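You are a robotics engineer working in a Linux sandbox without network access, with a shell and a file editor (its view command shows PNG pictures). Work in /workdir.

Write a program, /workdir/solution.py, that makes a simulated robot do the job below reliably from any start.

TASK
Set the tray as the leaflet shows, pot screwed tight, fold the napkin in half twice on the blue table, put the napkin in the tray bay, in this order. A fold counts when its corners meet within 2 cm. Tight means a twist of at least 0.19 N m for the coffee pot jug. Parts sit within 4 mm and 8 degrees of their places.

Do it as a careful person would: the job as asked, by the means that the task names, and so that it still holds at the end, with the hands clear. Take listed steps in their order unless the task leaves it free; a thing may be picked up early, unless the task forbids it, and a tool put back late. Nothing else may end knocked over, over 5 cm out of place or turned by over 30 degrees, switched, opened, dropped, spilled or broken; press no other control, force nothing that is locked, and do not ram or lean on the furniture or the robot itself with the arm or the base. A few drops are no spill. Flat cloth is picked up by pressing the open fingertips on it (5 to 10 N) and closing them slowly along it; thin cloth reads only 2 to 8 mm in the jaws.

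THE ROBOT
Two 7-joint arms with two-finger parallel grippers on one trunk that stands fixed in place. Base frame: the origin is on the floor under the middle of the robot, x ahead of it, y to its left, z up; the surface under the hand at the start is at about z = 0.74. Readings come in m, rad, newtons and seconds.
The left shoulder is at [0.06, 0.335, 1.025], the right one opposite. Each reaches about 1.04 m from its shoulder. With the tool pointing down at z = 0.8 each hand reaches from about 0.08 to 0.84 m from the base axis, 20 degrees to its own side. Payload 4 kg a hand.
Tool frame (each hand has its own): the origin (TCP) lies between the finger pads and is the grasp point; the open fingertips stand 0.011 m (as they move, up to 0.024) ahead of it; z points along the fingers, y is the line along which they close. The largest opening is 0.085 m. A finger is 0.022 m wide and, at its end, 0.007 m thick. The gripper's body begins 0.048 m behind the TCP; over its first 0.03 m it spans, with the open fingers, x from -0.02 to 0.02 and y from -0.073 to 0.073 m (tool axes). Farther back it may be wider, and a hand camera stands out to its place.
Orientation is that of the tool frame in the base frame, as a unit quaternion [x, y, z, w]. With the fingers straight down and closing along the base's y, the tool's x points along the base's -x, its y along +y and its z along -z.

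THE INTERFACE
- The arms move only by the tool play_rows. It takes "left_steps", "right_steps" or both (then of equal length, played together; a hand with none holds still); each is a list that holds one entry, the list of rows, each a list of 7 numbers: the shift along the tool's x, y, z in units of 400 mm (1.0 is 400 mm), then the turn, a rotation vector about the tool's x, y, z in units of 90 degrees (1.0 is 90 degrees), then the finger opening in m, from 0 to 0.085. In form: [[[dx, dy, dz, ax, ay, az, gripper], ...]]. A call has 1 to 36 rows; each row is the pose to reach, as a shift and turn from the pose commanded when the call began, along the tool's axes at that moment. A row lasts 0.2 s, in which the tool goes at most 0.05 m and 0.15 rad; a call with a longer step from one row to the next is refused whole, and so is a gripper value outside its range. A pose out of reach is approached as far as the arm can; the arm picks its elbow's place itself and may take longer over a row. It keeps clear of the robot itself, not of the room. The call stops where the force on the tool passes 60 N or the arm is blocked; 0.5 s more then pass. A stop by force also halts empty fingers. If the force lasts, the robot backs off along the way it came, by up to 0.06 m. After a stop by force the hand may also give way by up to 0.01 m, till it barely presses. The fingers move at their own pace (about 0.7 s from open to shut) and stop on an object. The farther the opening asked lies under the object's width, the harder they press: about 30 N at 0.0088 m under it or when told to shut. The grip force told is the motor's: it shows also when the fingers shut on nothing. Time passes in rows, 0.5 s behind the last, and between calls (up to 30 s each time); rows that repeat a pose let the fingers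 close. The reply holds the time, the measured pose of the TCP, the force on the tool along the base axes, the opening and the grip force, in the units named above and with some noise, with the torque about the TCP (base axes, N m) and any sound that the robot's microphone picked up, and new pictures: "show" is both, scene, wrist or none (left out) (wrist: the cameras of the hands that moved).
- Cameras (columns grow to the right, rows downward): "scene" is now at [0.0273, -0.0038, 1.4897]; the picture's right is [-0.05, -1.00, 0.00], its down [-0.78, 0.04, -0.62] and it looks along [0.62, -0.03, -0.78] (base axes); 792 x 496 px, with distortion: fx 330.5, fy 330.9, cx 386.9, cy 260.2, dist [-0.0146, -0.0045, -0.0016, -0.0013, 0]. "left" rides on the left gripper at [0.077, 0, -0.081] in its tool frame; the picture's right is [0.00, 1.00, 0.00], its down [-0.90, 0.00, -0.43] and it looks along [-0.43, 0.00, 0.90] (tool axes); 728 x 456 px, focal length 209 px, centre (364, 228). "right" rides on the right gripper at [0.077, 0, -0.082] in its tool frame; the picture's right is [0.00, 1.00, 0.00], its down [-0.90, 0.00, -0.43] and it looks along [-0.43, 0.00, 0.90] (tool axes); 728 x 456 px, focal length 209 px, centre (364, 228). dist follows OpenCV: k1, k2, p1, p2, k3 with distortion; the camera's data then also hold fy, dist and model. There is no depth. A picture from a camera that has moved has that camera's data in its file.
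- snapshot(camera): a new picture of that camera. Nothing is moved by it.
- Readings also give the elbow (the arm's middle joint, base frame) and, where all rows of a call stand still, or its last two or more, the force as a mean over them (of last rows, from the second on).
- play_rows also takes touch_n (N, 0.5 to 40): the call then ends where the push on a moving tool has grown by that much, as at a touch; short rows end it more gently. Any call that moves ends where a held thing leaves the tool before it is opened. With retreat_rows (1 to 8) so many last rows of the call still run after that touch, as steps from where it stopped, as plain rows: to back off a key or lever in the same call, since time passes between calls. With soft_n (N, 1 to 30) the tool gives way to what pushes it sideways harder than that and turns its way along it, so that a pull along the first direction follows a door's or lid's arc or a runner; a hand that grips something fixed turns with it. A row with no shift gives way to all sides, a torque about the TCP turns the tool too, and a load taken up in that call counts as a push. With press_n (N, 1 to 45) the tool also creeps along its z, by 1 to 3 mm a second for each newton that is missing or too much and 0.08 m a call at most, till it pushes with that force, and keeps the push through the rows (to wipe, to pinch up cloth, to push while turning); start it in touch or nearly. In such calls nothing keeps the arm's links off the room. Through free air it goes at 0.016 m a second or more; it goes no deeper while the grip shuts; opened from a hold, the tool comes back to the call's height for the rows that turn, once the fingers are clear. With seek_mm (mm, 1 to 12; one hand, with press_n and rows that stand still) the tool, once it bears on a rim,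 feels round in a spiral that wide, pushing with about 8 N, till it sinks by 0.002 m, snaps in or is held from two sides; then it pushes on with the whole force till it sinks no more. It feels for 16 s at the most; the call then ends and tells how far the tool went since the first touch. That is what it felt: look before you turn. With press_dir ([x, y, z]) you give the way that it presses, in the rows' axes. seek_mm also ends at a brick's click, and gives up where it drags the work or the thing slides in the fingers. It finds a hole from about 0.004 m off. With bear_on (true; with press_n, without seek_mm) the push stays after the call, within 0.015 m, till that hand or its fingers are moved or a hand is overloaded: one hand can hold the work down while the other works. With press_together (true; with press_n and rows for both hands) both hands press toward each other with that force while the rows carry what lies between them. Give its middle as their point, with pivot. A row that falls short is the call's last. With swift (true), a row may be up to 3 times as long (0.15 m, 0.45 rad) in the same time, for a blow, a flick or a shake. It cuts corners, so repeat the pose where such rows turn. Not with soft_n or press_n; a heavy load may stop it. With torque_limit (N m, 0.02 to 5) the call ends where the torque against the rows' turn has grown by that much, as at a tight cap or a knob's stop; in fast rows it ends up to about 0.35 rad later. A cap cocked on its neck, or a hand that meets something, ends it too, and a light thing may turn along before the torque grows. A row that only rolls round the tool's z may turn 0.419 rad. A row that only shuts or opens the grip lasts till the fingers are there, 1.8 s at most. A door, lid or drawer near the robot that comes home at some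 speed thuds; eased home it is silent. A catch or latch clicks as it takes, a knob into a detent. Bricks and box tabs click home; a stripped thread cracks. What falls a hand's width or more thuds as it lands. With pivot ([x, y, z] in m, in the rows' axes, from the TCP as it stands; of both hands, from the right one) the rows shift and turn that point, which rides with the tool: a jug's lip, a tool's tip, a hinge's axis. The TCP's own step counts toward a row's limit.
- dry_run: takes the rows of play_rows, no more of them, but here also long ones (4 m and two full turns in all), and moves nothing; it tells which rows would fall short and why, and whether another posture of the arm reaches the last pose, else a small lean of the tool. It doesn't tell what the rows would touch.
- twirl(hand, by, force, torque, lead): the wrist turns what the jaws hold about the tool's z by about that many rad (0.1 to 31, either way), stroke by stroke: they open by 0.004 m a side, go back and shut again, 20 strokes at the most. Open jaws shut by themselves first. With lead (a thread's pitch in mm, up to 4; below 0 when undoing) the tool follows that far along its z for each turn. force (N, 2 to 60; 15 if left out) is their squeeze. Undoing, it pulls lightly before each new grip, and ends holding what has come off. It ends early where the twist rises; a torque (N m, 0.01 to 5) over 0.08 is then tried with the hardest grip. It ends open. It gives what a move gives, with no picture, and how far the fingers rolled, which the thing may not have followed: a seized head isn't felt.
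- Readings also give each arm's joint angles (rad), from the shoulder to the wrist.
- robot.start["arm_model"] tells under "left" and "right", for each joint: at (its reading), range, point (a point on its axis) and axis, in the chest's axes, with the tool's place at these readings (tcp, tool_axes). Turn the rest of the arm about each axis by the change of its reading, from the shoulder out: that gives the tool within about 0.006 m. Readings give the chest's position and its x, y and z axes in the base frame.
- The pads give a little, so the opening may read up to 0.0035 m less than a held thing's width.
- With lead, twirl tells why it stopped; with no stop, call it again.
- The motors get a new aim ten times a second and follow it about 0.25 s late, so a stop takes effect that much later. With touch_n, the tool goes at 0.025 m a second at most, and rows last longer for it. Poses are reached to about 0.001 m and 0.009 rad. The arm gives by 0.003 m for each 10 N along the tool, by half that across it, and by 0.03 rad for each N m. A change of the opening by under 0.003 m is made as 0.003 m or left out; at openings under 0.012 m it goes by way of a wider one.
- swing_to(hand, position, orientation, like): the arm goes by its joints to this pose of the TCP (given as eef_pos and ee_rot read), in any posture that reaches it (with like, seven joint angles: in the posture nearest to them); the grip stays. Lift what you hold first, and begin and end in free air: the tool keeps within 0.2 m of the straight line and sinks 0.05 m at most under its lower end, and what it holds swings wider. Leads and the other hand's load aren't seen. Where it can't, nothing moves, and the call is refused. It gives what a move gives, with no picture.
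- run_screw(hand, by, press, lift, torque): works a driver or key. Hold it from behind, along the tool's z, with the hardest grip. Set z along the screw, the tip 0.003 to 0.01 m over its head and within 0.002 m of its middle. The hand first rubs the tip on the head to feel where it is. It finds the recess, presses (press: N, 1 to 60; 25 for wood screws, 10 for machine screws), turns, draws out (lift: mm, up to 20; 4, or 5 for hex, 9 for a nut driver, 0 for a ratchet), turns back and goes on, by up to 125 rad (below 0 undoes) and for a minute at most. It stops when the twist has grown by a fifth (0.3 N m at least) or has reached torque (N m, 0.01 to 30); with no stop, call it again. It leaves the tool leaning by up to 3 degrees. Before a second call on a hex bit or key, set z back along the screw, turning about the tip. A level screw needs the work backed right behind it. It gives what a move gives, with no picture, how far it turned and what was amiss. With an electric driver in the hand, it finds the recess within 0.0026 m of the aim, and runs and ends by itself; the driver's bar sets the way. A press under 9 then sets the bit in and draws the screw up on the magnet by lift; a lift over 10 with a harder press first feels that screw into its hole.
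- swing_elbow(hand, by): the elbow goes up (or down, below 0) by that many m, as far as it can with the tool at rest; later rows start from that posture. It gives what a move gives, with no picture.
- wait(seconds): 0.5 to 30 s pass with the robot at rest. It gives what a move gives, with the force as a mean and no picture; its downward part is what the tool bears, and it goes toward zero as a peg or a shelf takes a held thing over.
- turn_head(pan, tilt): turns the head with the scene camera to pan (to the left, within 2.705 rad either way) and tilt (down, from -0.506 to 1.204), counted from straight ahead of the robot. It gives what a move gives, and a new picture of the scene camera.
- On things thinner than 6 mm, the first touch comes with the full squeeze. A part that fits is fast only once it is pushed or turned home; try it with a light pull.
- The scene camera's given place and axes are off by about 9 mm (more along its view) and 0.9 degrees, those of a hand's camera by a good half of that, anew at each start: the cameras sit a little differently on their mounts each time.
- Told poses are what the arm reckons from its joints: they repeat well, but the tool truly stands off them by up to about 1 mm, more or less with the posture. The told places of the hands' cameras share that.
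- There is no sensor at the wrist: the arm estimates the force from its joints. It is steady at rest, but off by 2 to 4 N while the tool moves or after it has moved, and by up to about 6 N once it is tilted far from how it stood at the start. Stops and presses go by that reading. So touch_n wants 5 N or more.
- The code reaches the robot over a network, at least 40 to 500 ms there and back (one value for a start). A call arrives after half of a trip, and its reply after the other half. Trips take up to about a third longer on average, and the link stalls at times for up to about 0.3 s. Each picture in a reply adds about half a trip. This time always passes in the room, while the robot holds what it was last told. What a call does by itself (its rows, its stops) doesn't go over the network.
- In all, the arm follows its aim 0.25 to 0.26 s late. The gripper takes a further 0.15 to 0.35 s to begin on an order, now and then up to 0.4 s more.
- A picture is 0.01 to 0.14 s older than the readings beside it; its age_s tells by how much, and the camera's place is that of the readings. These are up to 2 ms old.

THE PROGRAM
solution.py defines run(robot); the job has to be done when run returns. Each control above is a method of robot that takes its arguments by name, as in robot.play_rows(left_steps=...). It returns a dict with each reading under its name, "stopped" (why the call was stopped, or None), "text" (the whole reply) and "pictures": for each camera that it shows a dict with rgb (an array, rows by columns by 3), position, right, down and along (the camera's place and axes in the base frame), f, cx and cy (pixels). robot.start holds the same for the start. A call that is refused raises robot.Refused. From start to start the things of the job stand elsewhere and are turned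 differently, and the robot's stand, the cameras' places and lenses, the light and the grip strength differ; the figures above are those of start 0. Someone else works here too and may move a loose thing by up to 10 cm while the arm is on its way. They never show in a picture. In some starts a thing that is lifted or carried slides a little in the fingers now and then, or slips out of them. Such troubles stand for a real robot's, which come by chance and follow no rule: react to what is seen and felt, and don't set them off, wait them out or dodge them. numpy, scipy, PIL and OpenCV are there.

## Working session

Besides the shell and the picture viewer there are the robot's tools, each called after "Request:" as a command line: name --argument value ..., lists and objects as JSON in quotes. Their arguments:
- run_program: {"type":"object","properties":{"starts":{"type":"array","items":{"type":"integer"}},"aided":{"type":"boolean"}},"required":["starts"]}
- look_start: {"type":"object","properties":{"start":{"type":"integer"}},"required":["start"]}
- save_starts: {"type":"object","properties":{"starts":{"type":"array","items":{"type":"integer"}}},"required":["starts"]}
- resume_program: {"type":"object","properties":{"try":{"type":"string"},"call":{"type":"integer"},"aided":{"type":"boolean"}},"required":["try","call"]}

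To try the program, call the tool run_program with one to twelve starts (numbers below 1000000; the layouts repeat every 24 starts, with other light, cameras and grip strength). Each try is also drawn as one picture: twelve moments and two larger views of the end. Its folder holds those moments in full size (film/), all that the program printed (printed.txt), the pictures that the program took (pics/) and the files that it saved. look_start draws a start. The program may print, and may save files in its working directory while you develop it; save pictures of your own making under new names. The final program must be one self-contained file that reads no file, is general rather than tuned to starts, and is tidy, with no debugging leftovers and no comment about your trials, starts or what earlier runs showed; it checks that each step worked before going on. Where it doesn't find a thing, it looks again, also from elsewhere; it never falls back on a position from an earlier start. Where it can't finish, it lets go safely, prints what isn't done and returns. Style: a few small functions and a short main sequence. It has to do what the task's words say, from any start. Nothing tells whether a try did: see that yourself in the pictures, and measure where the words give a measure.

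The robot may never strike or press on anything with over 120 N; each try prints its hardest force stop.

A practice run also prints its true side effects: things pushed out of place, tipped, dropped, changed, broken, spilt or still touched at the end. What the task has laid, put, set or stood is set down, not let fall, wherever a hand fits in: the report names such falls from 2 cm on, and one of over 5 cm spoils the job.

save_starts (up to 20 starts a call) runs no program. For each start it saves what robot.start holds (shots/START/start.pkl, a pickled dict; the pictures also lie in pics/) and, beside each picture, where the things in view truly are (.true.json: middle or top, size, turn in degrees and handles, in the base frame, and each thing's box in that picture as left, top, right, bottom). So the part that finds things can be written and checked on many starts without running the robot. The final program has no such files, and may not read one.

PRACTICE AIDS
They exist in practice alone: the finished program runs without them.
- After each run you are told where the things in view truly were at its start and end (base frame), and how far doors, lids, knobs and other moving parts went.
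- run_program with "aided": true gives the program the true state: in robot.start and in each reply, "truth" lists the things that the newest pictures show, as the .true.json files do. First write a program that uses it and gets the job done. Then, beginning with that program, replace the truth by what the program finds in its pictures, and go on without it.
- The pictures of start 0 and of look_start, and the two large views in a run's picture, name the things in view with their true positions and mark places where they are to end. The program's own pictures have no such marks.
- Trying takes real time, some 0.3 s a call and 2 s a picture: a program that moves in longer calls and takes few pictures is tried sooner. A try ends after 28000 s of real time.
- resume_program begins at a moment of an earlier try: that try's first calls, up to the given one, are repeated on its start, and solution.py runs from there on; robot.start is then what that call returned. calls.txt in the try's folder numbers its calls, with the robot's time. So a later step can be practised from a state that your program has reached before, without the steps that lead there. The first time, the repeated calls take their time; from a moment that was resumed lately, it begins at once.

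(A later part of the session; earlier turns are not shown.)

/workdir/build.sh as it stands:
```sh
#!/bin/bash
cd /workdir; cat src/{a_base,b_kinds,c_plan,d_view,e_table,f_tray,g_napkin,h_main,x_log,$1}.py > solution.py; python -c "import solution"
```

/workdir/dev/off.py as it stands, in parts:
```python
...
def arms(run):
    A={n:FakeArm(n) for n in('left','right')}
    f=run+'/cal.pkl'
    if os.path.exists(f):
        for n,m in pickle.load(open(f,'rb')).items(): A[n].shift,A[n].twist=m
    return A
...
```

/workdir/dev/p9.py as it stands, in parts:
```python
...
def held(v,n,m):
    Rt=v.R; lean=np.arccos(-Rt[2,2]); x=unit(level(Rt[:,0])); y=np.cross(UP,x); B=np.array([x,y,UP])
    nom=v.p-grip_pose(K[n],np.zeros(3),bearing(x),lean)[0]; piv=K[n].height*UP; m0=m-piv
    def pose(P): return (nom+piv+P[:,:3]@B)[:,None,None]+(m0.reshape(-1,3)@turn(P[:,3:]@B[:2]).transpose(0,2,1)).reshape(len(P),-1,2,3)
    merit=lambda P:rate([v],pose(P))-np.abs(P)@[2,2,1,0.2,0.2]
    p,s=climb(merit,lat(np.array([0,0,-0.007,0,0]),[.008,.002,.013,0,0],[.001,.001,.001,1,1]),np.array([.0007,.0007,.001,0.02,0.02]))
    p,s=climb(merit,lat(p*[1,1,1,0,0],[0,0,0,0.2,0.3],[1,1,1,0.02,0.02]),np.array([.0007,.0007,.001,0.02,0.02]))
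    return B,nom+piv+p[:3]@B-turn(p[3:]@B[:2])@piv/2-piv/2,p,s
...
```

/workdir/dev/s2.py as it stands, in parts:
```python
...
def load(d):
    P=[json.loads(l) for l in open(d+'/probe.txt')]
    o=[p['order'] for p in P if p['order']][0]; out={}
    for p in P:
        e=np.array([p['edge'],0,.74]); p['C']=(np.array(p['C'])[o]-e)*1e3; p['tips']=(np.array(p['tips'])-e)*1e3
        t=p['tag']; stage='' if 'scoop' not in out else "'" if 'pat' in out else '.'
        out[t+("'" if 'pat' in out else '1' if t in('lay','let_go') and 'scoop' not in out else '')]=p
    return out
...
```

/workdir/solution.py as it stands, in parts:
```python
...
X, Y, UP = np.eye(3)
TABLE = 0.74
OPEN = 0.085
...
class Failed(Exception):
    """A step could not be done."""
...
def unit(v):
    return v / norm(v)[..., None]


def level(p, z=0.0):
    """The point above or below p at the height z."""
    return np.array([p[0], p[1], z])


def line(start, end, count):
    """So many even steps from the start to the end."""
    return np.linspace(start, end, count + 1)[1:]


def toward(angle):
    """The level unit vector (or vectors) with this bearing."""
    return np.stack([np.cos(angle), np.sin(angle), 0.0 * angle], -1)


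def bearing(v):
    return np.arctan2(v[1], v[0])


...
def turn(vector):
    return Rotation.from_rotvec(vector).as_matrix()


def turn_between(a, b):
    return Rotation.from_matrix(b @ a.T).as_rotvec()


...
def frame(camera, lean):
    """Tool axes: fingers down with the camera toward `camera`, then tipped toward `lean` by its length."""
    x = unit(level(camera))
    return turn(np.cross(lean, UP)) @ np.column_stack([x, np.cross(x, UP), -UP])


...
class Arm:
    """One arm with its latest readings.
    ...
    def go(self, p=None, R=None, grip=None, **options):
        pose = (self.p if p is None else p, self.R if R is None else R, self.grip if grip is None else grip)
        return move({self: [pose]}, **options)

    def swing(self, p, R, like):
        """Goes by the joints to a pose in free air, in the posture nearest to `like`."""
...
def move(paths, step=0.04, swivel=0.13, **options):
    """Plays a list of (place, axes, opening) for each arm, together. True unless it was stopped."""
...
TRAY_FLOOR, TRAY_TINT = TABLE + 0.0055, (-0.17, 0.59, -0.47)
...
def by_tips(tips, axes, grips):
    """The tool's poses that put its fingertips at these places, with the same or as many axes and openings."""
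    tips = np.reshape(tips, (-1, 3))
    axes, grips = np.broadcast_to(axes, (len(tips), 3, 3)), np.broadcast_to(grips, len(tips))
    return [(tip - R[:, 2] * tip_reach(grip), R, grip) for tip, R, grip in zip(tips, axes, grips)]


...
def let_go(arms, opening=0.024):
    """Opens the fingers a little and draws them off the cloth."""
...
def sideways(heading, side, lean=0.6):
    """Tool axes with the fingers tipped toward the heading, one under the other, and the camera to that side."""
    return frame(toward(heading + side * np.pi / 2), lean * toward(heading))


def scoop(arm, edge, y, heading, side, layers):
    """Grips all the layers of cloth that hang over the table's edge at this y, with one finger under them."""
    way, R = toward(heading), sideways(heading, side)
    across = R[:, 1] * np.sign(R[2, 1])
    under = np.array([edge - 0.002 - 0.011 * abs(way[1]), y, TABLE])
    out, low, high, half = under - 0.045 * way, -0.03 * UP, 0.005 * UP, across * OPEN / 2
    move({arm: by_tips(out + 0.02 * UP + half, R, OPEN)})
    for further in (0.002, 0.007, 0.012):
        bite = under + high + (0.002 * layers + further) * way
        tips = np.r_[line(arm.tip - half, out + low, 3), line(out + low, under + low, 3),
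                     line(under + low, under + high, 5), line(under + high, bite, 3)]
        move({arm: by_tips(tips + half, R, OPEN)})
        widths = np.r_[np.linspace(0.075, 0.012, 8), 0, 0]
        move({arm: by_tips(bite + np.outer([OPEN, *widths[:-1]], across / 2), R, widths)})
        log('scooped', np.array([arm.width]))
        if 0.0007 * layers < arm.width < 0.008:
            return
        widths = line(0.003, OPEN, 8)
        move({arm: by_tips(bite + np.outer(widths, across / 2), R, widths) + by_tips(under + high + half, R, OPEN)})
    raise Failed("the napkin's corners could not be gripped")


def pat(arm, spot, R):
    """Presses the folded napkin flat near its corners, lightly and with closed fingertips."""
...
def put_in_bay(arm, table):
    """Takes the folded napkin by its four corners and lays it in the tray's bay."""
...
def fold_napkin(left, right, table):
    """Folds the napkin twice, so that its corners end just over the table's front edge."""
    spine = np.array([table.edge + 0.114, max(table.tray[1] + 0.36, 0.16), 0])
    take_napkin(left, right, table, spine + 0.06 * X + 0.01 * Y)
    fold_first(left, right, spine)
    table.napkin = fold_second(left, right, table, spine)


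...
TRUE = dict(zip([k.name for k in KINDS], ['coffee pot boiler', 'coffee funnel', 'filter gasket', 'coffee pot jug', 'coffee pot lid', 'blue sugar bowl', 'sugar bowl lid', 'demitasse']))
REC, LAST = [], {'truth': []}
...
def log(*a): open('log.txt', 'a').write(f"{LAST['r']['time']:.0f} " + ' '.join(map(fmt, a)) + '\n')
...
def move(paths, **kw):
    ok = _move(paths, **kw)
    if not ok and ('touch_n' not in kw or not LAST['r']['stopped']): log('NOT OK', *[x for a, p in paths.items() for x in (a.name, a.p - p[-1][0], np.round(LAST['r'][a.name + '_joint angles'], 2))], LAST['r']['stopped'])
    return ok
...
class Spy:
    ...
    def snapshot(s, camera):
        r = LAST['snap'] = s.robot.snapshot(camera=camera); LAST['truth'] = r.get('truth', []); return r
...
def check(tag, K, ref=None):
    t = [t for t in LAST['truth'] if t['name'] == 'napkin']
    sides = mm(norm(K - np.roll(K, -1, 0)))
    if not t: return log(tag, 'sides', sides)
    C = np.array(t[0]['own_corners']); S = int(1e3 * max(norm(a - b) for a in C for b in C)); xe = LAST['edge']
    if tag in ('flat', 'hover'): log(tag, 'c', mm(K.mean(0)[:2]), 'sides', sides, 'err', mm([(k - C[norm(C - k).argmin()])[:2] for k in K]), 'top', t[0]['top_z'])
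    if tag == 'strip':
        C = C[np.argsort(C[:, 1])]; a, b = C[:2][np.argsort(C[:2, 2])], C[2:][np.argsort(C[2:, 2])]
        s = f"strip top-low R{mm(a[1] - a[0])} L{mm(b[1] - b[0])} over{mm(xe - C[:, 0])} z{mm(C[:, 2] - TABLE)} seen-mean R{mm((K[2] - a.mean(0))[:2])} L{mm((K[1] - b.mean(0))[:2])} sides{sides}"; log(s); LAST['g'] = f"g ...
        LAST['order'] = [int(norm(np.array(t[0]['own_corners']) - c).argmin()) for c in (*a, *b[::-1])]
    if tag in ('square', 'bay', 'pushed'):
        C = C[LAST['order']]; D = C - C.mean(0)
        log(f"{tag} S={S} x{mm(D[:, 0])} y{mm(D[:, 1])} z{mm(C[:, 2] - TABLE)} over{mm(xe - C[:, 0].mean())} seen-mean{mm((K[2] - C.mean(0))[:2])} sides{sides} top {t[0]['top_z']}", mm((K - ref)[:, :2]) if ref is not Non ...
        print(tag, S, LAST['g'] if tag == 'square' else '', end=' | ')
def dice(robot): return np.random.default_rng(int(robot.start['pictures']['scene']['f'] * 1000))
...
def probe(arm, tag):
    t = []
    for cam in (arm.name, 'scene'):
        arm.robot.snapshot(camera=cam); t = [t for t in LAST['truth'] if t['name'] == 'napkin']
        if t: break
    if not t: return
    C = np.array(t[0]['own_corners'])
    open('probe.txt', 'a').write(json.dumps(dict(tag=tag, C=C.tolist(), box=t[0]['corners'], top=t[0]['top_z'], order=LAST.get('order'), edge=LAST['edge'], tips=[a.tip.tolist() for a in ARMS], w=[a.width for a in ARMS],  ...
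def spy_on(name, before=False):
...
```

```bash
cd /workdir && cat > src/y_exp.py <<'E'
V = {}
def truth(arm):
    for cam in (arm.name, 'scene'):
        arm.robot.snapshot(camera=cam); t = [t for t in LAST['truth'] if t['name'] == 'napkin']
        if t: return t[0]
def probe(arm, tag):
    t = truth(arm)
    if not t: return
    C = np.array(t['own_corners'])
    open('probe.txt', 'a').write(json.dumps(dict(tag=tag, C=C.tolist(), box=t['corners'], top=t['top_z'], order=[2, 1, 0, 3], edge=LAST['edge'], tips=[a.tip.tolist() for a in ARMS], w=[a.width for a in ARMS], V={k: np.array(v).tolist() for k, v in V.items()})) + '\n')
    return C
def spy_on(name, before=False):
    f = globals()[name]
    def g(*a, **k):
        if before: probe(ARMS[1], name + '0')
        r = f(*a, **k); probe(ARMS[1], name); return r
    globals()[name] = g
class Table:
    def __init__(s, robot):
        T = {t['name']: t for t in robot.start['truth']}
        c = T['tray bay']['centre']; s.tray = np.array([c[0], c[1] + 0.082, TRAY_FLOOR]); s.edge = c[0] - 0.2655; s.heading = 0.0
        s.napkin = np.array(T['napkin']['own_corners'])[[3, 0, 1, 2]] * [1, 1, 0]
        s.p = np.array([(*t['centre'][:2], 0.04, t['centre'][2] + t['size'][2] / 2) for t in T.values() if t['name'] in TRUE.values()])
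    def posts(s): return s.p
    def bay(s): return s.tray - 0.082 * Y
def find_napkin(arms, middle, height=0):
    t = truth(arms[0]); C = np.array(t['own_corners']) * [1, 1, 0]
    if t['lies_open'] > 0.9: return C[[3, 0, 1, 2]]
    c = np.array([C[:, 0].mean() - 0.002, (C[:, 1].mean() + C[:, 1].min()) / 2, 0]); return c + 0.145 * np.array([X + Y, Y, 0 * X, X])
def check(*a): pass

def scoop(arm, edge, y, heading, side, layers):
    way, R = toward(heading), sideways(heading, side)
    across = R[:, 1] * np.sign(R[2, 1])
    under = np.array([edge - 0.002 - 0.011 * abs(way[1]), y, TABLE])
    out, low, high, half = under - 0.045 * way, -0.03 * UP, 0.005 * UP, across * OPEN / 2
    move({arm: by_tips(out + 0.02 * UP + half, R, OPEN)})
    for further in (0.002, 0.007, 0.012):
        bite = under + high + (0.002 * layers + further + (V['adv'] - 0.006) * (layers == 2)) * way
        tips = np.r_[line(arm.tip - half, out + low, 3), line(out + low, under + low, 3),
                     line(under + low, under + high, 5), line(under + high, bite, 3)]
        move({arm: by_tips(tips + half, R, OPEN)})
        widths = np.r_[np.linspace(0.075, 0.012, 8), 0, 0]
        move({arm: by_tips(bite + np.outer([OPEN, *widths[:-1]], across / 2), R, widths)})
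        log('scooped', np.array([arm.width]))
        if 0.0007 * layers < arm.width < 0.008:
            return
        print('regrip', end=' ')
        widths = line(0.003, OPEN, 8)
        move({arm: by_tips(bite + np.outer(widths, across / 2), R, widths) + by_tips(under + high + half, R, OPEN)})
    raise Failed("the napkin's corners could not be gripped")

def flip(ends, before):
    rows, poses = np.arange(1, 37)[:, None], {}
    marks = [0, 3, 12, 25, 28, 34, 36]
    roll, gone = np.interp(rows, [0, 25], [0, np.pi]), np.interp(rows, marks, [0, 0.07, 0.24, 0.45, 0.62, 0.96, 1])
    rise = np.interp(rows, marks, [0, 0.04, 0.075, 0.095, 0.095, 0.02, 0])
    for arm, (tip, R) in ends.items():
        axis = arm.R[:, 2] * np.sign(arm.R[0, 2])
        rest = turn_between(turn(np.pi * axis) @ arm.R, R)
        tips = arm.tip + (tip - arm.tip) * gone + rise * UP - arm.side * 0.008 * np.sin(roll) * X
        poses[arm] = by_tips(tips, turn(rest * gone) @ turn(roll * axis) @ arm.R, 0)
    move({arm: p[:31] for arm, p in poses.items()}, swivel=0.149)
    slide = level((probe(ARMS[1], 'row31') - before)[1:3].mean(0)) * V['loop']
    move({arm: [(q + slide * min(1, (k + 1) / 3), R, w) for k, (q, R, w) in enumerate(p[31:])] for arm, p in poses.items()}, swivel=0.149)
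    return slide

def fold_second(left, right, table, spine):
    slant = np.interp(table.edge, [0.37, 0.455], [0.25, 0.03])
    right.go(level(spine, 0.88) - 0.115 * X + 0.065 * Y, frame(Y, 0.25 * Y))
    right.swing(level(spine, 0.87) - 0.16 * X, sideways(slant, -1), like=[0.7, 1.1, -0.9, 1.5, 1.7, 1.1, 2.7])
    C = probe(right, 'scoop0'); held, lying = level(C[[0, 3]].mean(0)) + [-0.001, 0.0015, 0], level(C[1:3].mean(0)) + [0.001, -0.001, 0]
    scoop(right, table.edge, held[1] - V['inset'], slant, -1, 2)
    across = unit(held - lying)
    ahead, heading = np.cross(across, UP), 2 * bearing(across) - np.pi - slant
    def mirrored(tip, further, beyond, height):
        way = 2 * (tip - (held + lying) / 2) @ across + beyond
        return level(tip - way * across + further * ahead, TABLE + height)
    lean = np.interp(table.edge, [0.355, 0.455], [0.6, V['lean']])
    lying = lying + flip({left: (mirrored(left.tip, *V['L']), frame(across, -0.25 * ahead)),
          right: (mirrored(right.tip, *V['R']), sideways(heading, 1, lean))}, C)
    aside = [*[right.tip] * 4, *line(right.tip, right.tip - 0.035 * across + 0.003 * UP, 5)]
    move({left: by_tips([left.tip] * 9, left.R, 0 if V['hold'] else [0.012, 0.018] + [0.024] * 7), right: by_tips(aside, right.R, V['w'])})
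    let_go([left, right])
    left.go(np.array([0.55, 0.4, 0.95]))
    pat(right, np.array([table.edge + 0.018, lying[1] + 0.025, TABLE]), frame(Y, 0 * X))
    return find_napkin([right], lying)

for _n in ('let_go', 'flip', 'pat', 'scoop'): spy_on(_n)
ARMS = []
def run(robot):
    d = dice(robot); pick = lambda *a: a[d.integers(len(a))]
    exec(PLAN)
    robot = Spy(robot); left, right = Arm(robot, 'left'), Arm(robot, 'right'); log(V); ARMS.extend([left, right])
    try:
        table = Table(robot); LAST['edge'] = table.edge
        fold_napkin(left, right, table)
        if V.get('bay'): right.go(right.p + 0.1 * UP); put_in_bay(right, table)
    except Failed as e: print('FAILED', e)
E
cat > dev/exp.sh <<'E'
#!/bin/bash
cd /workdir; ./build.sh y_exp; echo "PLAN = '''$1'''" >> solution.py; python -c "import solution"
E
chmod +x dev/exp.sh
dev/exp.sh "V.update(adv=0.001, inset=0.017, lean=1.0, loop=1, hold=1, w=0.012, L=[0.001, 0.005, 0.016], R=[0.005, -0.001, pick(0.014, 0.019)])"; grep -n "def bay" -A4 src/e_table.py; python -c "
import pickle; s=pickle.load(open('shots/3/start.pkl','rb')); print(s.keys())"; python - <<'E'
import json
for n in (3,5,10,18,19):
    T=json.load(open([f for f in __import__('glob').glob(f'/workdir/shots/{n}/pics/*scene.true.json')][0]))
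    T=T if isinstance(T,list) else T.get('things',T)
    print(n,[(t['name'],t.get('centre') or t.get('top')) for t in T if t['name'] in('tray bay','napkin')])
E
```

```text
175:    def bay(self):
176-        return self.on_tray(0, -0.082)
177-
178-    def ring(self, number):
179-        return self.on_tray(*RINGS[number, :2] / 1000)
dict_keys(['stopped', 'text', 'time', 'left_eef_pos', 'left_ee_rot', 'left_wrist_force', 'left_torque', 'left_gripper_width', 'left_grip_force', 'left_joint angles', 'left_elbow', 'right_eef_pos', 'right_ee_rot', 'right_wrist_force', 'right_torque', 'right_gripper_width', 'right_grip_force', 'right_joint angles', 'right_elbow', 'chest position', 'chest axes', 'head pan, tilt', 'pictures', 'arm_model'])
3 [('napkin', [0.678, 0.186, 0.74]), ('tray bay', [0.72, -0.482, 0.745])]
5 [('napkin', [0.571, 0.205, 0.74]), ('tray bay', [0.62, -0.432, 0.745])]
10 [('napkin', [0.696, 0.169, 0.74]), ('tray bay', [0.67, -0.432, 0.745])]
18 [('napkin', [0.686, 0.198, 0.74]), ('tray bay', [0.72, -0.432, 0.745])]
19 [('napkin', [0.606, 0.219, 0.74]), ('tray bay', [0.67, -0.432, 0.745])]
```

Request:
run_program --starts '[1229,1253,1277,1301,1251,1275,1258,1282,1242,1266,1243,1267]' --aided true

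```text
start 1229: the program crashed; ended at 0 s after 0 calls; force stops 0; side effects: none; picture: runs/061_start1229/film.png
truly, at the start (base frame, m): coffee pot boiler middle [0.7, -0.075, 0.772], turned -90.0 degrees; coffee funnel middle [0.425, -0.244, 0.779], turned -86.0 degrees; filter gasket middle [0.43, -0.314, 0.762], turned -86.0 degrees; coffee pot lid middle [0.603, -0.097, 0.757], turned -91.0 degrees; demitasse middle [0.455, -0.478, 0.762], turned -108.0 degrees; demitasse middle [0.472, -0.629, 0.762], turned 56.0 degrees; blue sugar bowl middle [0.847, -0.047, 0.758], turned 162.0 degrees; sugar bowl lid middle [0.548, -0.012, 0.755], turned -84.0 degrees; coffee pot jug middle [0.41, -0.106, 0.775], turned 100.0 degrees; napkin middle [0.571, 0.205, 0.74], its own corners [[0.374, 0.306, 0.741], [0.467, 0.019, 0.741], [0.758, 0.108, 0.741], [0.664, 0.395, 0.742]], 100% lying open; blue table top [0.715, -0.1, 0.74], turned -90.0 degrees; tray bay top [0.62, -0.432, 0.745], turned -90.0 degrees; coffee tray middle [0.62, -0.35, 0.75], turned -90.0 degrees; funnel rest middle [0.427, -0.279, 0.759], turned -86.0 degrees; coffee tray leaflet middle [0.889, -0.34, 0.873], turned -96.0 degrees
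truly, at the end (base frame, m): coffee pot boiler middle [0.7, -0.075, 0.772], turned -90.0 degrees; coffee funnel middle [0.425, -0.244, 0.779], turned -86.0 degrees; filter gasket middle [0.43, -0.314, 0.762], turned -86.0 degrees; coffee pot lid middle [0.603, -0.097, 0.757], turned -91.0 degrees; demitasse middle [0.455, -0.478, 0.762], turned -108.0 degrees; demitasse middle [0.472, -0.629, 0.762], turned 56.0 degrees; blue sugar bowl middle [0.847, -0.047, 0.758], turned 162.0 degrees; sugar bowl lid middle [0.548, -0.012, 0.755], turned -84.0 degrees; coffee pot jug middle [0.41, -0.106, 0.775], turned 100.0 degrees; napkin middle [0.571, 0.205, 0.74], its own corners [[0.374, 0.306, 0.741], [0.467, 0.019, 0.741], [0.758, 0.108, 0.741], [0.664, 0.395, 0.742]], 100% lying open; blue table top [0.715, -0.1, 0.74], turned -90.0 degrees; tray bay top [0.62, -0.432, 0.745], turned -90.0 degrees; coffee tray middle [0.62, -0.35, 0.75], turned -90.0 degrees; funnel rest middle [0.427, -0.279, 0.759], turned -86.0 degrees; coffee tray leaflet middle [0.889, -0.34, 0.873], turned -96.0 degrees
Traceback (most recent call last):
  File "solution.py", line 1447, in run
    table = Table(robot); LAST['edge'] = table.edge
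  File "solution.py", line 1372, in __init__
    c = T['tray bay']['centre']; s.tray = np.array([c[0], c[1] + 0.082, TRAY_FLOOR]); s.edge = c[0] - 0.2655; s.heading = 0.0
        ~~~~~~~~~~~~~^^^^^^^^^^
KeyError: 'centre'

start 1253: the program crashed; ended at 0 s after 0 calls; force stops 0; side effects: none; picture: runs/061_start1253/film.png
truly, at the start (base frame, m): coffee pot boiler middle [0.7, -0.075, 0.772], turned -90.0 degrees; coffee funnel middle [0.425, -0.244, 0.779], turned -86.0 degrees; filter gasket middle [0.43, -0.314, 0.762], turned -86.0 degrees; coffee pot lid middle [0.603, -0.097, 0.757], turned -91.0 degrees; demitasse middle [0.455, -0.478, 0.762], turned -108.0 degrees; demitasse middle [0.472, -0.63, 0.762], turned 56.0 degrees; blue sugar bowl middle [0.847, -0.047, 0.758], turned 162.0 degrees; sugar bowl lid middle [0.548, -0.012, 0.755], turned -84.0 degrees; coffee pot jug middle [0.41, -0.106, 0.775], turned 100.0 degrees; napkin middle [0.571, 0.205, 0.74], its own corners [[0.374, 0.306, 0.741], [0.467, 0.019, 0.741], [0.758, 0.107, 0.741], [0.664, 0.394, 0.742]], 100% lying open; blue table top [0.715, -0.1, 0.74], turned -90.0 degrees; tray bay top [0.62, -0.432, 0.745], turned -90.0 degrees; coffee tray middle [0.62, -0.35, 0.75], turned -90.0 degrees; funnel rest middle [0.427, -0.279, 0.759], turned -86.0 degrees; coffee tray leaflet middle [0.889, -0.34, 0.873], turned -96.0 degrees
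truly, at the end (base frame, m): coffee pot boiler middle [0.7, -0.075, 0.772], turned -90.0 degrees; coffee funnel middle [0.425, -0.244, 0.779], turned -86.0 degrees; filter gasket middle [0.43, -0.314, 0.762], turned -86.0 degrees; coffee pot lid middle [0.603, -0.097, 0.757], turned -91.0 degrees; demitasse middle [0.455, -0.478, 0.762], turned -108.0 degrees; demitasse middle [0.472, -0.63, 0.762], turned 56.0 degrees; blue sugar bowl middle [0.847, -0.047, 0.758], turned 162.0 degrees; sugar bowl lid middle [0.548, -0.012, 0.755], turned -84.0 degrees; coffee pot jug middle [0.41, -0.106, 0.775], turned 100.0 degrees; napkin middle [0.571, 0.205, 0.74], its own corners [[0.374, 0.306, 0.741], [0.467, 0.019, 0.741], [0.758, 0.107, 0.741], [0.664, 0.394, 0.742]], 100% lying open; blue table top [0.715, -0.1, 0.74], turned -90.0 degrees; tray bay top [0.62, -0.432, 0.745], turned -90.0 degrees; coffee tray middle [0.62, -0.35, 0.75], turned -90.0 degrees; funnel rest middle [0.427, -0.279, 0.759], turned -86.0 degrees; coffee tray leaflet middle [0.889, -0.34, 0.873], turned -96.0 degrees
Traceback (most recent call last):
  File "solution.py", line 1447, in run
    table = Table(robot); LAST['edge'] = table.edge
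  File "solution.py", line 1372, in __init__
    c = T['tray bay']['centre']; s.tray = np.array([c[0], c[1] + 0.082, TRAY_FLOOR]); s.edge = c[0] - 0.2655; s.heading = 0.0
        ~~~~~~~~~~~~~^^^^^^^^^^
KeyError: 'centre'

start 1277: the program crashed; ended at 0 s after 0 calls; force stops 0; side effects: none; picture: runs/061_start1277/film.png
truly, at the start (base frame, m): coffee pot boiler middle [0.7, -0.075, 0.772], turned -90.0 degrees; coffee funnel middle [0.425, -0.244, 0.779], turned -86.0 degrees; filter gasket middle [0.43, -0.314, 0.762], turned -86.0 degrees; coffee pot lid middle [0.603, -0.097, 0.757], turned -91.0 degrees; demitasse middle [0.455, -0.478, 0.762], turned -108.0 degrees; demitasse middle [0.472, -0.629, 0.762], turned 56.0 degrees; blue sugar bowl middle [0.847, -0.047, 0.758], turned 162.0 degrees; sugar bowl lid middle [0.548, -0.012, 0.755], turned -84.0 degrees; coffee pot jug middle [0.41, -0.106, 0.775], turned 100.0 degrees; napkin middle [0.571, 0.205, 0.74], its own corners [[0.374, 0.306, 0.741], [0.467, 0.019, 0.741], [0.758, 0.108, 0.741], [0.664, 0.395, 0.742]], 100% lying open; tray bay top [0.62, -0.432, 0.745], turned -90.0 degrees; funnel rest middle [0.427, -0.279, 0.759], turned -86.0 degrees; coffee tray middle [0.62, -0.35, 0.75], turned -90.0 degrees
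truly, at the end (base frame, m): coffee pot boiler middle [0.7, -0.075, 0.772], turned -90.0 degrees; coffee funnel middle [0.425, -0.244, 0.779], turned -86.0 degrees; filter gasket middle [0.43, -0.314, 0.762], turned -86.0 degrees; coffee pot lid middle [0.603, -0.097, 0.757], turned -91.0 degrees; demitasse middle [0.455, -0.478, 0.762], turned -108.0 degrees; demitasse middle [0.472, -0.629, 0.762], turned 56.0 degrees; blue sugar bowl middle [0.847, -0.047, 0.758], turned 162.0 degrees; sugar bowl lid middle [0.548, -0.012, 0.755], turned -84.0 degrees; coffee pot jug middle [0.41, -0.106, 0.775], turned 100.0 degrees; napkin middle [0.571, 0.205, 0.74], its own corners [[0.374, 0.306, 0.741], [0.467, 0.019, 0.741], [0.758, 0.108, 0.741], [0.664, 0.395, 0.742]], 100% lying open; tray bay top [0.62, -0.432, 0.745], turned -90.0 degrees; funnel rest middle [0.427, -0.279, 0.759], turned -86.0 degrees; coffee tray middle [0.62, -0.35, 0.75], turned -90.0 degrees
Traceback (most recent call last):
  File "solution.py", line 1447, in run
    table = Table(robot); LAST['edge'] = table.edge
  File "solution.py", line 1372, in __init__
    c = T['tray bay']['centre']; s.tray = np.array([c[0], c[1] + 0.082, TRAY_FLOOR]); s.edge = c[0] - 0.2655; s.heading = 0.0
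        ~~~~~~~~~~~~~^^^^^^^^^^
KeyError: 'centre'

start 1301: the program crashed; ended at 0 s after 0 calls; force stops 0; side effects: none; picture: runs/061_start1301/film.png
truly, at the start (base frame, m): coffee pot boiler middle [0.7, -0.075, 0.772], turned -90.0 degrees; coffee funnel middle [0.425, -0.244, 0.779], turned -86.0 degrees; filter gasket middle [0.43, -0.314, 0.762], turned -86.0 degrees; coffee pot lid middle [0.603, -0.097, 0.757], turned -91.0 degrees; demitasse middle [0.455, -0.478, 0.762], turned -108.0 degrees; demitasse middle [0.472, -0.63, 0.762], turned 56.0 degrees; blue sugar bowl middle [0.847, -0.047, 0.758], turned 162.0 degrees; sugar bowl lid middle [0.548, -0.012, 0.755], turned -84.0 degrees; coffee pot jug middle [0.41, -0.106, 0.775], turned 100.0 degrees; napkin middle [0.571, 0.205, 0.74], its own corners [[0.374, 0.306, 0.741], [0.467, 0.019, 0.741], [0.758, 0.107, 0.741], [0.664, 0.394, 0.742]], 100% lying open; blue table top [0.715, -0.1, 0.74], turned -90.0 degrees; tray bay top [0.62, -0.432, 0.745], turned -90.0 degrees; coffee tray middle [0.62, -0.35, 0.75], turned -90.0 degrees; funnel rest middle [0.427, -0.279, 0.759], turned -86.0 degrees
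truly, at the end (base frame, m): coffee pot boiler middle [0.7, -0.075, 0.772], turned -90.0 degrees; coffee funnel middle [0.425, -0.244, 0.779], turned -86.0 degrees; filter gasket middle [0.43, -0.314, 0.762], turned -86.0 degrees; coffee pot lid middle [0.603, -0.097, 0.757], turned -91.0 degrees; demitasse middle [0.455, -0.478, 0.762], turned -108.0 degrees; demitasse middle [0.472, -0.63, 0.762], turned 56.0 degrees; blue sugar bowl middle [0.847, -0.047, 0.758], turned 162.0 degrees; sugar bowl lid middle [0.548, -0.012, 0.755], turned -84.0 degrees; coffee pot jug middle [0.41, -0.106, 0.775], turned 100.0 degrees; napkin middle [0.571, 0.205, 0.74], its own corners [[0.374, 0.306, 0.741], [0.467, 0.019, 0.741], [0.758, 0.107, 0.741], [0.664, 0.394, 0.742]], 100% lying open; blue table top [0.715, -0.1, 0.74], turned -90.0 degrees; tray bay top [0.62, -0.432, 0.745], turned -90.0 degrees; coffee tray middle [0.62, -0.35, 0.75], turned -90.0 degrees; funnel rest middle [0.427, -0.279, 0.759], turned -86.0 degrees
Traceback (most recent call last):
  File "solution.py", line 1447, in run
    table = Table(robot); LAST['edge'] = table.edge
  File "solution.py", line 1372, in __init__
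    c = T['tray bay']['centre']; s.tray = np.array([c[0], c[1] + 0.082, TRAY_FLOOR]); s.edge = c[0] - 0.2655; s.heading = 0.0
        ~~~~~~~~~~~~~^^^^^^^^^^
KeyError: 'centre'

start 1251: the program crashed; ended at 0 s after 0 calls; force stops 0; side effects: none; picture: runs/061_start1251/film.png
truly, at the start (base frame, m): coffee pot boiler middle [0.829, -0.126, 0.772], turned -115.0 degrees; coffee funnel middle [0.52, -0.388, 0.779], turned -96.0 degrees; filter gasket middle [0.512, -0.458, 0.762], turned -96.0 degrees; coffee pot lid middle [0.722, -0.093, 0.757], turned -93.0 degrees; demitasse middle [0.642, -0.683, 0.762], turned 11.0 degrees; demitasse middle [0.537, -0.553, 0.762], turned 161.0 degrees; blue sugar bowl middle [0.548, -0.074, 0.758], turned -85.0 degrees; sugar bowl lid middle [0.624, -0.128, 0.755], turned -107.0 degrees; coffee pot jug middle [0.529, -0.2, 0.775], turned 96.0 degrees; napkin middle [0.678, 0.186, 0.74], its own corners [[0.57, 0.38, 0.741], [0.487, 0.089, 0.741], [0.778, 0.0, 0.741], [0.86, 0.291, 0.742]], 100% lying open; blue table top [0.815, -0.15, 0.74], turned -90.0 degrees; tray bay top [0.72, -0.482, 0.745], turned -90.0 degrees; funnel rest middle [0.516, -0.423, 0.759], turned -96.0 degrees; coffee tray middle [0.72, -0.4, 0.75], turned -90.0 degrees
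truly, at the end (base frame, m): coffee pot boiler middle [0.829, -0.126, 0.772], turned -115.0 degrees; coffee funnel middle [0.52, -0.388, 0.779], turned -96.0 degrees; filter gasket middle [0.512, -0.458, 0.762], turned -96.0 degrees; coffee pot lid middle [0.722, -0.093, 0.757], turned -93.0 degrees; demitasse middle [0.642, -0.683, 0.762], turned 11.0 degrees; demitasse middle [0.537, -0.553, 0.762], turned 161.0 degrees; blue sugar bowl middle [0.548, -0.074, 0.758], turned -85.0 degrees; sugar bowl lid middle [0.624, -0.128, 0.755], turned -107.0 degrees; coffee pot jug middle [0.529, -0.2, 0.775], turned 96.0 degrees; napkin middle [0.678, 0.186, 0.74], its own corners [[0.57, 0.38, 0.741], [0.487, 0.089, 0.741], [0.778, 0.0, 0.741], [0.86, 0.291, 0.742]], 100% lying open; blue table top [0.815, -0.15, 0.74], turned -90.0 degrees; tray bay top [0.72, -0.482, 0.745], turned -90.0 degrees; funnel rest middle [0.516, -0.423, 0.759], turned -96.0 degrees; coffee tray middle [0.72, -0.4, 0.75], turned -90.0 degrees
Traceback (most recent call last):
  File "solution.py", line 1447, in run
    table = Table(robot); LAST['edge'] = table.edge
  File "solution.py", line 1372, in __init__
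    c = T['tray bay']['centre']; s.tray = np.array([c[0], c[1] + 0.082, TRAY_FLOOR]); s.edge = c[0] - 0.2655; s.heading = 0.0
        ~~~~~~~~~~~~~^^^^^^^^^^
KeyError: 'centre'

start 1275: the program crashed; ended at 0 s after 0 calls; force stops 0; side effects: none; picture: runs/061_start1275/film.png
truly, at the start (base frame, m): coffee pot boiler middle [0.829, -0.126, 0.772], turned -115.0 degrees; coffee funnel middle [0.52, -0.388, 0.779], turned -96.0 degrees; filter gasket middle [0.512, -0.458, 0.762], turned -96.0 degrees; coffee pot lid middle [0.722, -0.093, 0.757], turned -93.0 degrees; demitasse middle [0.642, -0.683, 0.762], turned 11.0 degrees; demitasse middle [0.537, -0.553, 0.762], turned 161.0 degrees; blue sugar bowl middle [0.548, -0.074, 0.758], turned -85.0 degrees; sugar bowl lid middle [0.624, -0.128, 0.755], turned -107.0 degrees; coffee pot jug middle [0.529, -0.2, 0.775], turned 96.0 degrees; napkin middle [0.678, 0.186, 0.74], its own corners [[0.57, 0.38, 0.741], [0.487, 0.089, 0.741], [0.778, 0.0, 0.741], [0.86, 0.291, 0.742]], 100% lying open; blue table top [0.815, -0.15, 0.74], turned -90.0 degrees; tray bay top [0.72, -0.482, 0.745], turned -90.0 degrees; funnel rest middle [0.516, -0.423, 0.759], turned -96.0 degrees; coffee tray middle [0.72, -0.4, 0.75], turned -90.0 degrees
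truly, at the end (base frame, m): coffee pot boiler middle [0.829, -0.126, 0.772], turned -115.0 degrees; coffee funnel middle [0.52, -0.388, 0.779], turned -96.0 degrees; filter gasket middle [0.512, -0.458, 0.762], turned -96.0 degrees; coffee pot lid middle [0.722, -0.093, 0.757], turned -93.0 degrees; demitasse middle [0.642, -0.683, 0.762], turned 11.0 degrees; demitasse middle [0.537, -0.553, 0.762], turned 161.0 degrees; blue sugar bowl middle [0.548, -0.074, 0.758], turned -85.0 degrees; sugar bowl lid middle [0.624, -0.128, 0.755], turned -107.0 degrees; coffee pot jug middle [0.529, -0.2, 0.775], turned 96.0 degrees; napkin middle [0.678, 0.186, 0.74], its own corners [[0.57, 0.38, 0.741], [0.487, 0.089, 0.741], [0.778, 0.0, 0.741], [0.86, 0.291, 0.742]], 100% lying open; blue table top [0.815, -0.15, 0.74], turned -90.0 degrees; tray bay top [0.72, -0.482, 0.745], turned -90.0 degrees; funnel rest middle [0.516, -0.423, 0.759], turned -96.0 degrees; coffee tray middle [0.72, -0.4, 0.75], turned -90.0 degrees
Traceback (most recent call last):
  File "solution.py", line 1447, in run
    table = Table(robot); LAST['edge'] = table.edge
  File "solution.py", line 1372, in __init__
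    c = T['tray bay']['centre']; s.tray = np.array([c[0], c[1] + 0.082, TRAY_FLOOR]); s.edge = c[0] - 0.2655; s.heading = 0.0
        ~~~~~~~~~~~~~^^^^^^^^^^
KeyError: 'centre'

start 1258: the program crashed; ended at 0 s after 0 calls; force stops 0; side effects: none; picture: runs/061_start1258/film.png
truly, at the start (base frame, m): coffee pot boiler middle [0.891, -0.11, 0.772], turned -92.0 degrees; coffee funnel middle [0.482, -0.268, 0.779], turned -85.0 degrees; filter gasket middle [0.488, -0.338, 0.762], turned -85.0 degrees; coffee pot lid middle [0.698, -0.054, 0.757], turned -78.0 degrees; demitasse middle [0.488, -0.432, 0.762], turned -109.0 degrees; demitasse middle [0.472, -0.583, 0.762], turned 137.0 degrees; blue sugar bowl middle [0.481, -0.033, 0.758], turned -105.0 degrees; sugar bowl lid middle [0.615, -0.082, 0.755], turned -90.0 degrees; coffee pot jug middle [0.473, -0.139, 0.775], turned -22.0 degrees; napkin middle [0.696, 0.169, 0.74], its own corners [[0.542, 0.329, 0.741], [0.537, 0.027, 0.741], [0.84, 0.015, 0.741], [0.846, 0.317, 0.742]], 100% lying open; blue table top [0.765, -0.1, 0.74], turned -90.0 degrees; tray bay top [0.67, -0.432, 0.745], turned -90.0 degrees; funnel rest middle [0.485, -0.303, 0.759], turned -85.0 degrees; coffee tray middle [0.67, -0.35, 0.75], turned -90.0 degrees; coffee tray leaflet middle [0.912, -0.403, 0.873], turned -88.0 degrees
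truly, at the end (base frame, m): coffee pot boiler middle [0.891, -0.11, 0.772], turned -92.0 degrees; coffee funnel middle [0.482, -0.268, 0.779], turned -85.0 degrees; filter gasket middle [0.488, -0.338, 0.762], turned -85.0 degrees; coffee pot lid middle [0.698, -0.054, 0.757], turned -78.0 degrees; demitasse middle [0.488, -0.432, 0.762], turned -109.0 degrees; demitasse middle [0.472, -0.583, 0.762], turned 137.0 degrees; blue sugar bowl middle [0.481, -0.033, 0.758], turned -105.0 degrees; sugar bowl lid middle [0.615, -0.082, 0.755], turned -90.0 degrees; coffee pot jug middle [0.473, -0.139, 0.775], turned -22.0 degrees; napkin middle [0.696, 0.169, 0.74], its own corners [[0.542, 0.329, 0.741], [0.537, 0.027, 0.741], [0.84, 0.015, 0.741], [0.846, 0.317, 0.742]], 100% lying open; blue table top [0.765, -0.1, 0.74], turned -90.0 degrees; tray bay top [0.67, -0.432, 0.745], turned -90.0 degrees; funnel rest middle [0.485, -0.303, 0.759], turned -85.0 degrees; coffee tray middle [0.67, -0.35, 0.75], turned -90.0 degrees; coffee tray leaflet middle [0.912, -0.403, 0.873], turned -88.0 degrees
Traceback (most recent call last):
  File "solution.py", line 1447, in run
    table = Table(robot); LAST['edge'] = table.edge
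  File "solution.py", line 1372, in __init__
    c = T['tray bay']['centre']; s.tray = np.array([c[0], c[1] + 0.082, TRAY_FLOOR]); s.edge = c[0] - 0.2655; s.heading = 0.0
        ~~~~~~~~~~~~~^^^^^^^^^^
KeyError: 'centre'

start 1282: the program crashed; ended at 0 s after 0 calls; force stops 0; side effects: none; picture: runs/061_start1282/film.png
truly, at the start (base frame, m): coffee pot boiler middle [0.891, -0.11, 0.772], turned -92.0 degrees; coffee funnel middle [0.482, -0.268, 0.779], turned -85.0 degrees; filter gasket middle [0.488, -0.338, 0.762], turned -85.0 degrees; coffee pot lid middle [0.698, -0.054, 0.757], turned -78.0 degrees; demitasse middle [0.488, -0.432, 0.762], turned -109.0 degrees; demitasse middle [0.472, -0.583, 0.762], turned 137.0 degrees; blue sugar bowl middle [0.481, -0.033, 0.758], turned -105.0 degrees; sugar bowl lid middle [0.615, -0.082, 0.755], turned -90.0 degrees; coffee pot jug middle [0.473, -0.139, 0.775], turned -22.0 degrees; napkin middle [0.696, 0.169, 0.74], its own corners [[0.542, 0.329, 0.741], [0.537, 0.027, 0.741], [0.84, 0.015, 0.741], [0.846, 0.317, 0.742]], 100% lying open; blue table top [0.765, -0.1, 0.74], turned -90.0 degrees; tray bay top [0.67, -0.432, 0.745], turned -90.0 degrees; funnel rest middle [0.485, -0.303, 0.759], turned -85.0 degrees; coffee tray middle [0.67, -0.35, 0.75], turned -90.0 degrees
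truly, at the end (base frame, m): coffee pot boiler middle [0.891, -0.11, 0.772], turned -92.0 degrees; coffee funnel middle [0.482, -0.268, 0.779], turned -85.0 degrees; filter gasket middle [0.488, -0.338, 0.762], turned -85.0 degrees; coffee pot lid middle [0.698, -0.054, 0.757], turned -78.0 degrees; demitasse middle [0.488, -0.432, 0.762], turned -109.0 degrees; demitasse middle [0.472, -0.583, 0.762], turned 137.0 degrees; blue sugar bowl middle [0.481, -0.033, 0.758], turned -105.0 degrees; sugar bowl lid middle [0.615, -0.082, 0.755], turned -90.0 degrees; coffee pot jug middle [0.473, -0.139, 0.775], turned -22.0 degrees; napkin middle [0.696, 0.169, 0.74], its own corners [[0.542, 0.329, 0.741], [0.537, 0.027, 0.741], [0.84, 0.015, 0.741], [0.846, 0.317, 0.742]], 100% lying open; blue table top [0.765, -0.1, 0.74], turned -90.0 degrees; tray bay top [0.67, -0.432, 0.745], turned -90.0 degrees; funnel rest middle [0.485, -0.303, 0.759], turned -85.0 degrees; coffee tray middle [0.67, -0.35, 0.75], turned -90.0 degrees
Traceback (most recent call last):
  File "solution.py", line 1447, in run
    table = Table(robot); LAST['edge'] = table.edge
  File "solution.py", line 1372, in __init__
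    c = T['tray bay']['centre']; s.tray = np.array([c[0], c[1] + 0.082, TRAY_FLOOR]); s.edge = c[0] - 0.2655; s.heading = 0.0
        ~~~~~~~~~~~~~^^^^^^^^^^
KeyError: 'centre'

start 1242: the program crashed; ended at 0 s after 0 calls; force stops 0; side effects: none; picture: runs/061_start1242/film.png
truly, at the start (base frame, m): coffee pot boiler middle [0.805, -0.078, 0.772], turned -114.0 degrees; coffee funnel middle [0.531, -0.25, 0.779], turned -102.0 degrees; filter gasket middle [0.517, -0.319, 0.762], turned -102.0 degrees; coffee pot lid middle [0.7, -0.08, 0.757], turned -90.0 degrees; demitasse middle [0.554, -0.439, 0.762], turned 45.0 degrees; demitasse middle [0.651, -0.593, 0.762], turned 28.0 degrees; blue sugar bowl middle [0.525, -0.021, 0.758], turned -159.0 degrees; sugar bowl lid middle [0.624, -0.097, 0.755], turned -89.0 degrees; coffee pot jug middle [0.518, -0.13, 0.775], turned -11.0 degrees; napkin middle [0.686, 0.198, 0.74], its own corners [[0.523, 0.349, 0.741], [0.535, 0.047, 0.741], [0.839, 0.053, 0.741], [0.827, 0.355, 0.742]], 100% lying open; blue table top [0.815, -0.1, 0.74], turned -90.0 degrees; tray bay top [0.72, -0.432, 0.745], turned -90.0 degrees; funnel rest middle [0.524, -0.284, 0.759], turned -102.0 degrees; coffee tray middle [0.72, -0.35, 0.75], turned -90.0 degrees
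truly, at the end (base frame, m): coffee pot boiler middle [0.805, -0.078, 0.772], turned -114.0 degrees; coffee funnel middle [0.531, -0.25, 0.779], turned -102.0 degrees; filter gasket middle [0.517, -0.319, 0.762], turned -102.0 degrees; coffee pot lid middle [0.7, -0.08, 0.757], turned -90.0 degrees; demitasse middle [0.554, -0.439, 0.762], turned 45.0 degrees; demitasse middle [0.651, -0.593, 0.762], turned 28.0 degrees; blue sugar bowl middle [0.525, -0.021, 0.758], turned -159.0 degrees; sugar bowl lid middle [0.624, -0.097, 0.755], turned -89.0 degrees; coffee pot jug middle [0.518, -0.13, 0.775], turned -11.0 degrees; napkin middle [0.686, 0.198, 0.74], its own corners [[0.523, 0.349, 0.741], [0.535, 0.047, 0.741], [0.839, 0.053, 0.741], [0.827, 0.355, 0.742]], 100% lying open; blue table top [0.815, -0.1, 0.74], turned -90.0 degrees; tray bay top [0.72, -0.432, 0.745], turned -90.0 degrees; funnel rest middle [0.524, -0.284, 0.759], turned -102.0 degrees; coffee tray middle [0.72, -0.35, 0.75], turned -90.0 degrees
Traceback (most recent call last):
  File "solution.py", line 1447, in run
    table = Table(robot); LAST['edge'] = table.edge
  File "solution.py", line 1372, in __init__
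    c = T['tray bay']['centre']; s.tray = np.array([c[0], c[1] + 0.082, TRAY_FLOOR]); s.edge = c[0] - 0.2655; s.heading = 0.0
        ~~~~~~~~~~~~~^^^^^^^^^^
KeyError: 'centre'

start 1266: the program crashed; ended at 0 s after 0 calls; force stops 0; side effects: none; picture: runs/061_start1266/film.png
truly, at the start (base frame, m): coffee pot boiler middle [0.805, -0.078, 0.772], turned -114.0 degrees; coffee funnel middle [0.531, -0.25, 0.779], turned -102.0 degrees; filter gasket middle [0.516, -0.319, 0.762], turned -102.0 degrees; coffee pot lid middle [0.7, -0.08, 0.757], turned -90.0 degrees; demitasse middle [0.554, -0.439, 0.762], turned 45.0 degrees; demitasse middle [0.651, -0.594, 0.762], turned 28.0 degrees; blue sugar bowl middle [0.525, -0.021, 0.758], turned -159.0 degrees; sugar bowl lid middle [0.624, -0.097, 0.755], turned -89.0 degrees; coffee pot jug middle [0.518, -0.13, 0.775], turned -11.0 degrees; napkin middle [0.686, 0.198, 0.74], its own corners [[0.523, 0.349, 0.741], [0.535, 0.047, 0.741], [0.839, 0.053, 0.741], [0.827, 0.355, 0.742]], 100% lying open; blue table top [0.815, -0.1, 0.74], turned -90.0 degrees; tray bay top [0.72, -0.432, 0.745], turned -90.0 degrees; funnel rest middle [0.524, -0.284, 0.759], turned -102.0 degrees; coffee tray middle [0.72, -0.35, 0.75], turned -90.0 degrees
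truly, at the end (base frame, m): coffee pot boiler middle [0.805, -0.078, 0.772], turned -114.0 degrees; coffee funnel middle [0.531, -0.25, 0.779], turned -102.0 degrees; filter gasket middle [0.516, -0.319, 0.762], turned -102.0 degrees; coffee pot lid middle [0.7, -0.08, 0.757], turned -90.0 degrees; demitasse middle [0.554, -0.439, 0.762], turned 45.0 degrees; demitasse middle [0.651, -0.594, 0.762], turned 28.0 degrees; blue sugar bowl middle [0.525, -0.021, 0.758], turned -159.0 degrees; sugar bowl lid middle [0.624, -0.097, 0.755], turned -89.0 degrees; coffee pot jug middle [0.518, -0.13, 0.775], turned -11.0 degrees; napkin middle [0.686, 0.198, 0.74], its own corners [[0.523, 0.349, 0.741], [0.535, 0.047, 0.741], [0.839, 0.053, 0.741], [0.827, 0.355, 0.742]], 100% lying open; blue table top [0.815, -0.1, 0.74], turned -90.0 degrees; tray bay top [0.72, -0.432, 0.745], turned -90.0 degrees; funnel rest middle [0.524, -0.284, 0.759], turned -102.0 degrees; coffee tray middle [0.72, -0.35, 0.75], turned -90.0 degrees
Traceback (most recent call last):
  File "solution.py", line 1447, in run
    table = Table(robot); LAST['edge'] = table.edge
  File "solution.py", line 1372, in __init__
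    c = T['tray bay']['centre']; s.tray = np.array([c[0], c[1] + 0.082, TRAY_FLOOR]); s.edge = c[0] - 0.2655; s.heading = 0.0
        ~~~~~~~~~~~~~^^^^^^^^^^
KeyError: 'centre'

start 1243: the program crashed; ended at 0 s after 0 calls; force stops 0; side effects: none; picture: runs/061_start1243/film.png
truly, at the start (base frame, m): coffee pot boiler middle [0.836, -0.073, 0.772], turned -102.0 degrees; coffee funnel middle [0.496, -0.315, 0.779], turned -97.0 degrees; filter gasket middle [0.487, -0.384, 0.762], turned -97.0 degrees; coffee pot lid middle [0.714, -0.078, 0.757], turned -68.0 degrees; demitasse middle [0.477, -0.476, 0.762], turned 150.0 degrees; demitasse middle [0.616, -0.626, 0.762], turned 51.0 degrees; blue sugar bowl middle [0.471, -0.034, 0.758], turned -80.0 degrees; sugar bowl lid middle [0.579, -0.07, 0.755], turned -172.0 degrees; coffee pot jug middle [0.487, -0.141, 0.775], turned 89.0 degrees; napkin middle [0.606, 0.219, 0.74], its own corners [[0.447, 0.374, 0.741], [0.452, 0.071, 0.741], [0.755, 0.07, 0.741], [0.751, 0.372, 0.742]], 100% lying open; blue table top [0.765, -0.1, 0.74], turned -90.0 degrees; tray bay top [0.67, -0.432, 0.745], turned -90.0 degrees; funnel rest middle [0.491, -0.35, 0.759], turned -97.0 degrees; coffee tray middle [0.67, -0.35, 0.75], turned -90.0 degrees
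truly, at the end (base frame, m): coffee pot boiler middle [0.836, -0.073, 0.772], turned -102.0 degrees; coffee funnel middle [0.496, -0.315, 0.779], turned -97.0 degrees; filter gasket middle [0.487, -0.384, 0.762], turned -97.0 degrees; coffee pot lid middle [0.714, -0.078, 0.757], turned -68.0 degrees; demitasse middle [0.477, -0.476, 0.762], turned 150.0 degrees; demitasse middle [0.616, -0.626, 0.762], turned 51.0 degrees; blue sugar bowl middle [0.471, -0.034, 0.758], turned -80.0 degrees; sugar bowl lid middle [0.579, -0.07, 0.755], turned -172.0 degrees; coffee pot jug middle [0.487, -0.141, 0.775], turned 89.0 degrees; napkin middle [0.606, 0.219, 0.74], its own corners [[0.447, 0.374, 0.741], [0.452, 0.071, 0.741], [0.755, 0.07, 0.741], [0.751, 0.372, 0.742]], 100% lying open; blue table top [0.765, -0.1, 0.74], turned -90.0 degrees; tray bay top [0.67, -0.432, 0.745], turned -90.0 degrees; funnel rest middle [0.491, -0.35, 0.759], turned -97.0 degrees; coffee tray middle [0.67, -0.35, 0.75], turned -90.0 degrees
Traceback (most recent call last):
  File "solution.py", line 1447, in run
    table = Table(robot); LAST['edge'] = table.edge
  File "solution.py", line 1372, in __init__
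    c = T['tray bay']['centre']; s.tray = np.array([c[0], c[1] + 0.082, TRAY_FLOOR]); s.edge = c[0] - 0.2655; s.heading = 0.0
        ~~~~~~~~~~~~~^^^^^^^^^^
KeyError: 'centre'

start 1267: the program crashed; ended at 0 s after 0 calls; force stops 0; side effects: none; picture: runs/061_start1267/film.png
truly, at the start (base frame, m): coffee pot boiler middle [0.836, -0.073, 0.772], turned -102.0 degrees; coffee funnel middle [0.496, -0.315, 0.779], turned -97.0 degrees; filter gasket middle [0.487, -0.384, 0.762], turned -97.0 degrees; coffee pot lid middle [0.714, -0.078, 0.757], turned -68.0 degrees; demitasse middle [0.477, -0.476, 0.762], turned 150.0 degrees; demitasse middle [0.616, -0.626, 0.762], turned 51.0 degrees; blue sugar bowl middle [0.471, -0.034, 0.758], turned -80.0 degrees; sugar bowl lid middle [0.579, -0.07, 0.755], turned -172.0 degrees; coffee pot jug middle [0.487, -0.141, 0.775], turned 89.0 degrees; napkin middle [0.606, 0.219, 0.74], its own corners [[0.447, 0.374, 0.741], [0.452, 0.071, 0.741], [0.755, 0.07, 0.741], [0.751, 0.372, 0.742]], 100% lying open; blue table top [0.765, -0.1, 0.74], turned -90.0 degrees; tray bay top [0.67, -0.432, 0.745], turned -90.0 degrees; funnel rest middle [0.491, -0.35, 0.759], turned -97.0 degrees; coffee tray middle [0.67, -0.35, 0.75], turned -90.0 degrees
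truly, at the end (base frame, m): coffee pot boiler middle [0.836, -0.073, 0.772], turned -102.0 degrees; coffee funnel middle [0.496, -0.315, 0.779], turned -97.0 degrees; filter gasket middle [0.487, -0.384, 0.762], turned -97.0 degrees; coffee pot lid middle [0.714, -0.078, 0.757], turned -68.0 degrees; demitasse middle [0.477, -0.476, 0.762], turned 150.0 degrees; demitasse middle [0.616, -0.626, 0.762], turned 51.0 degrees; blue sugar bowl middle [0.471, -0.034, 0.758], turned -80.0 degrees; sugar bowl lid middle [0.579, -0.07, 0.755], turned -172.0 degrees; coffee pot jug middle [0.487, -0.141, 0.775], turned 89.0 degrees; napkin middle [0.606, 0.219, 0.74], its own corners [[0.447, 0.374, 0.741], [0.452, 0.071, 0.741], [0.755, 0.07, 0.741], [0.751, 0.372, 0.742]], 100% lying open; blue table top [0.765, -0.1, 0.74], turned -90.0 degrees; tray bay top [0.67, -0.432, 0.745], turned -90.0 degrees; funnel rest middle [0.491, -0.35, 0.759], turned -97.0 degrees; coffee tray middle [0.67, -0.35, 0.75], turned -90.0 degrees
Traceback (most recent call last):
  File "solution.py", line 1447, in run
    table = Table(robot); LAST['edge'] = table.edge
  File "solution.py", line 1372, in __init__
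    c = T['tray bay']['centre']; s.tray = np.array([c[0], c[1] + 0.082, TRAY_FLOOR]); s.edge = c[0] - 0.2655; s.heading = 0.0
        ~~~~~~~~~~~~~^^^^^^^^^^
KeyError: 'centre'
```

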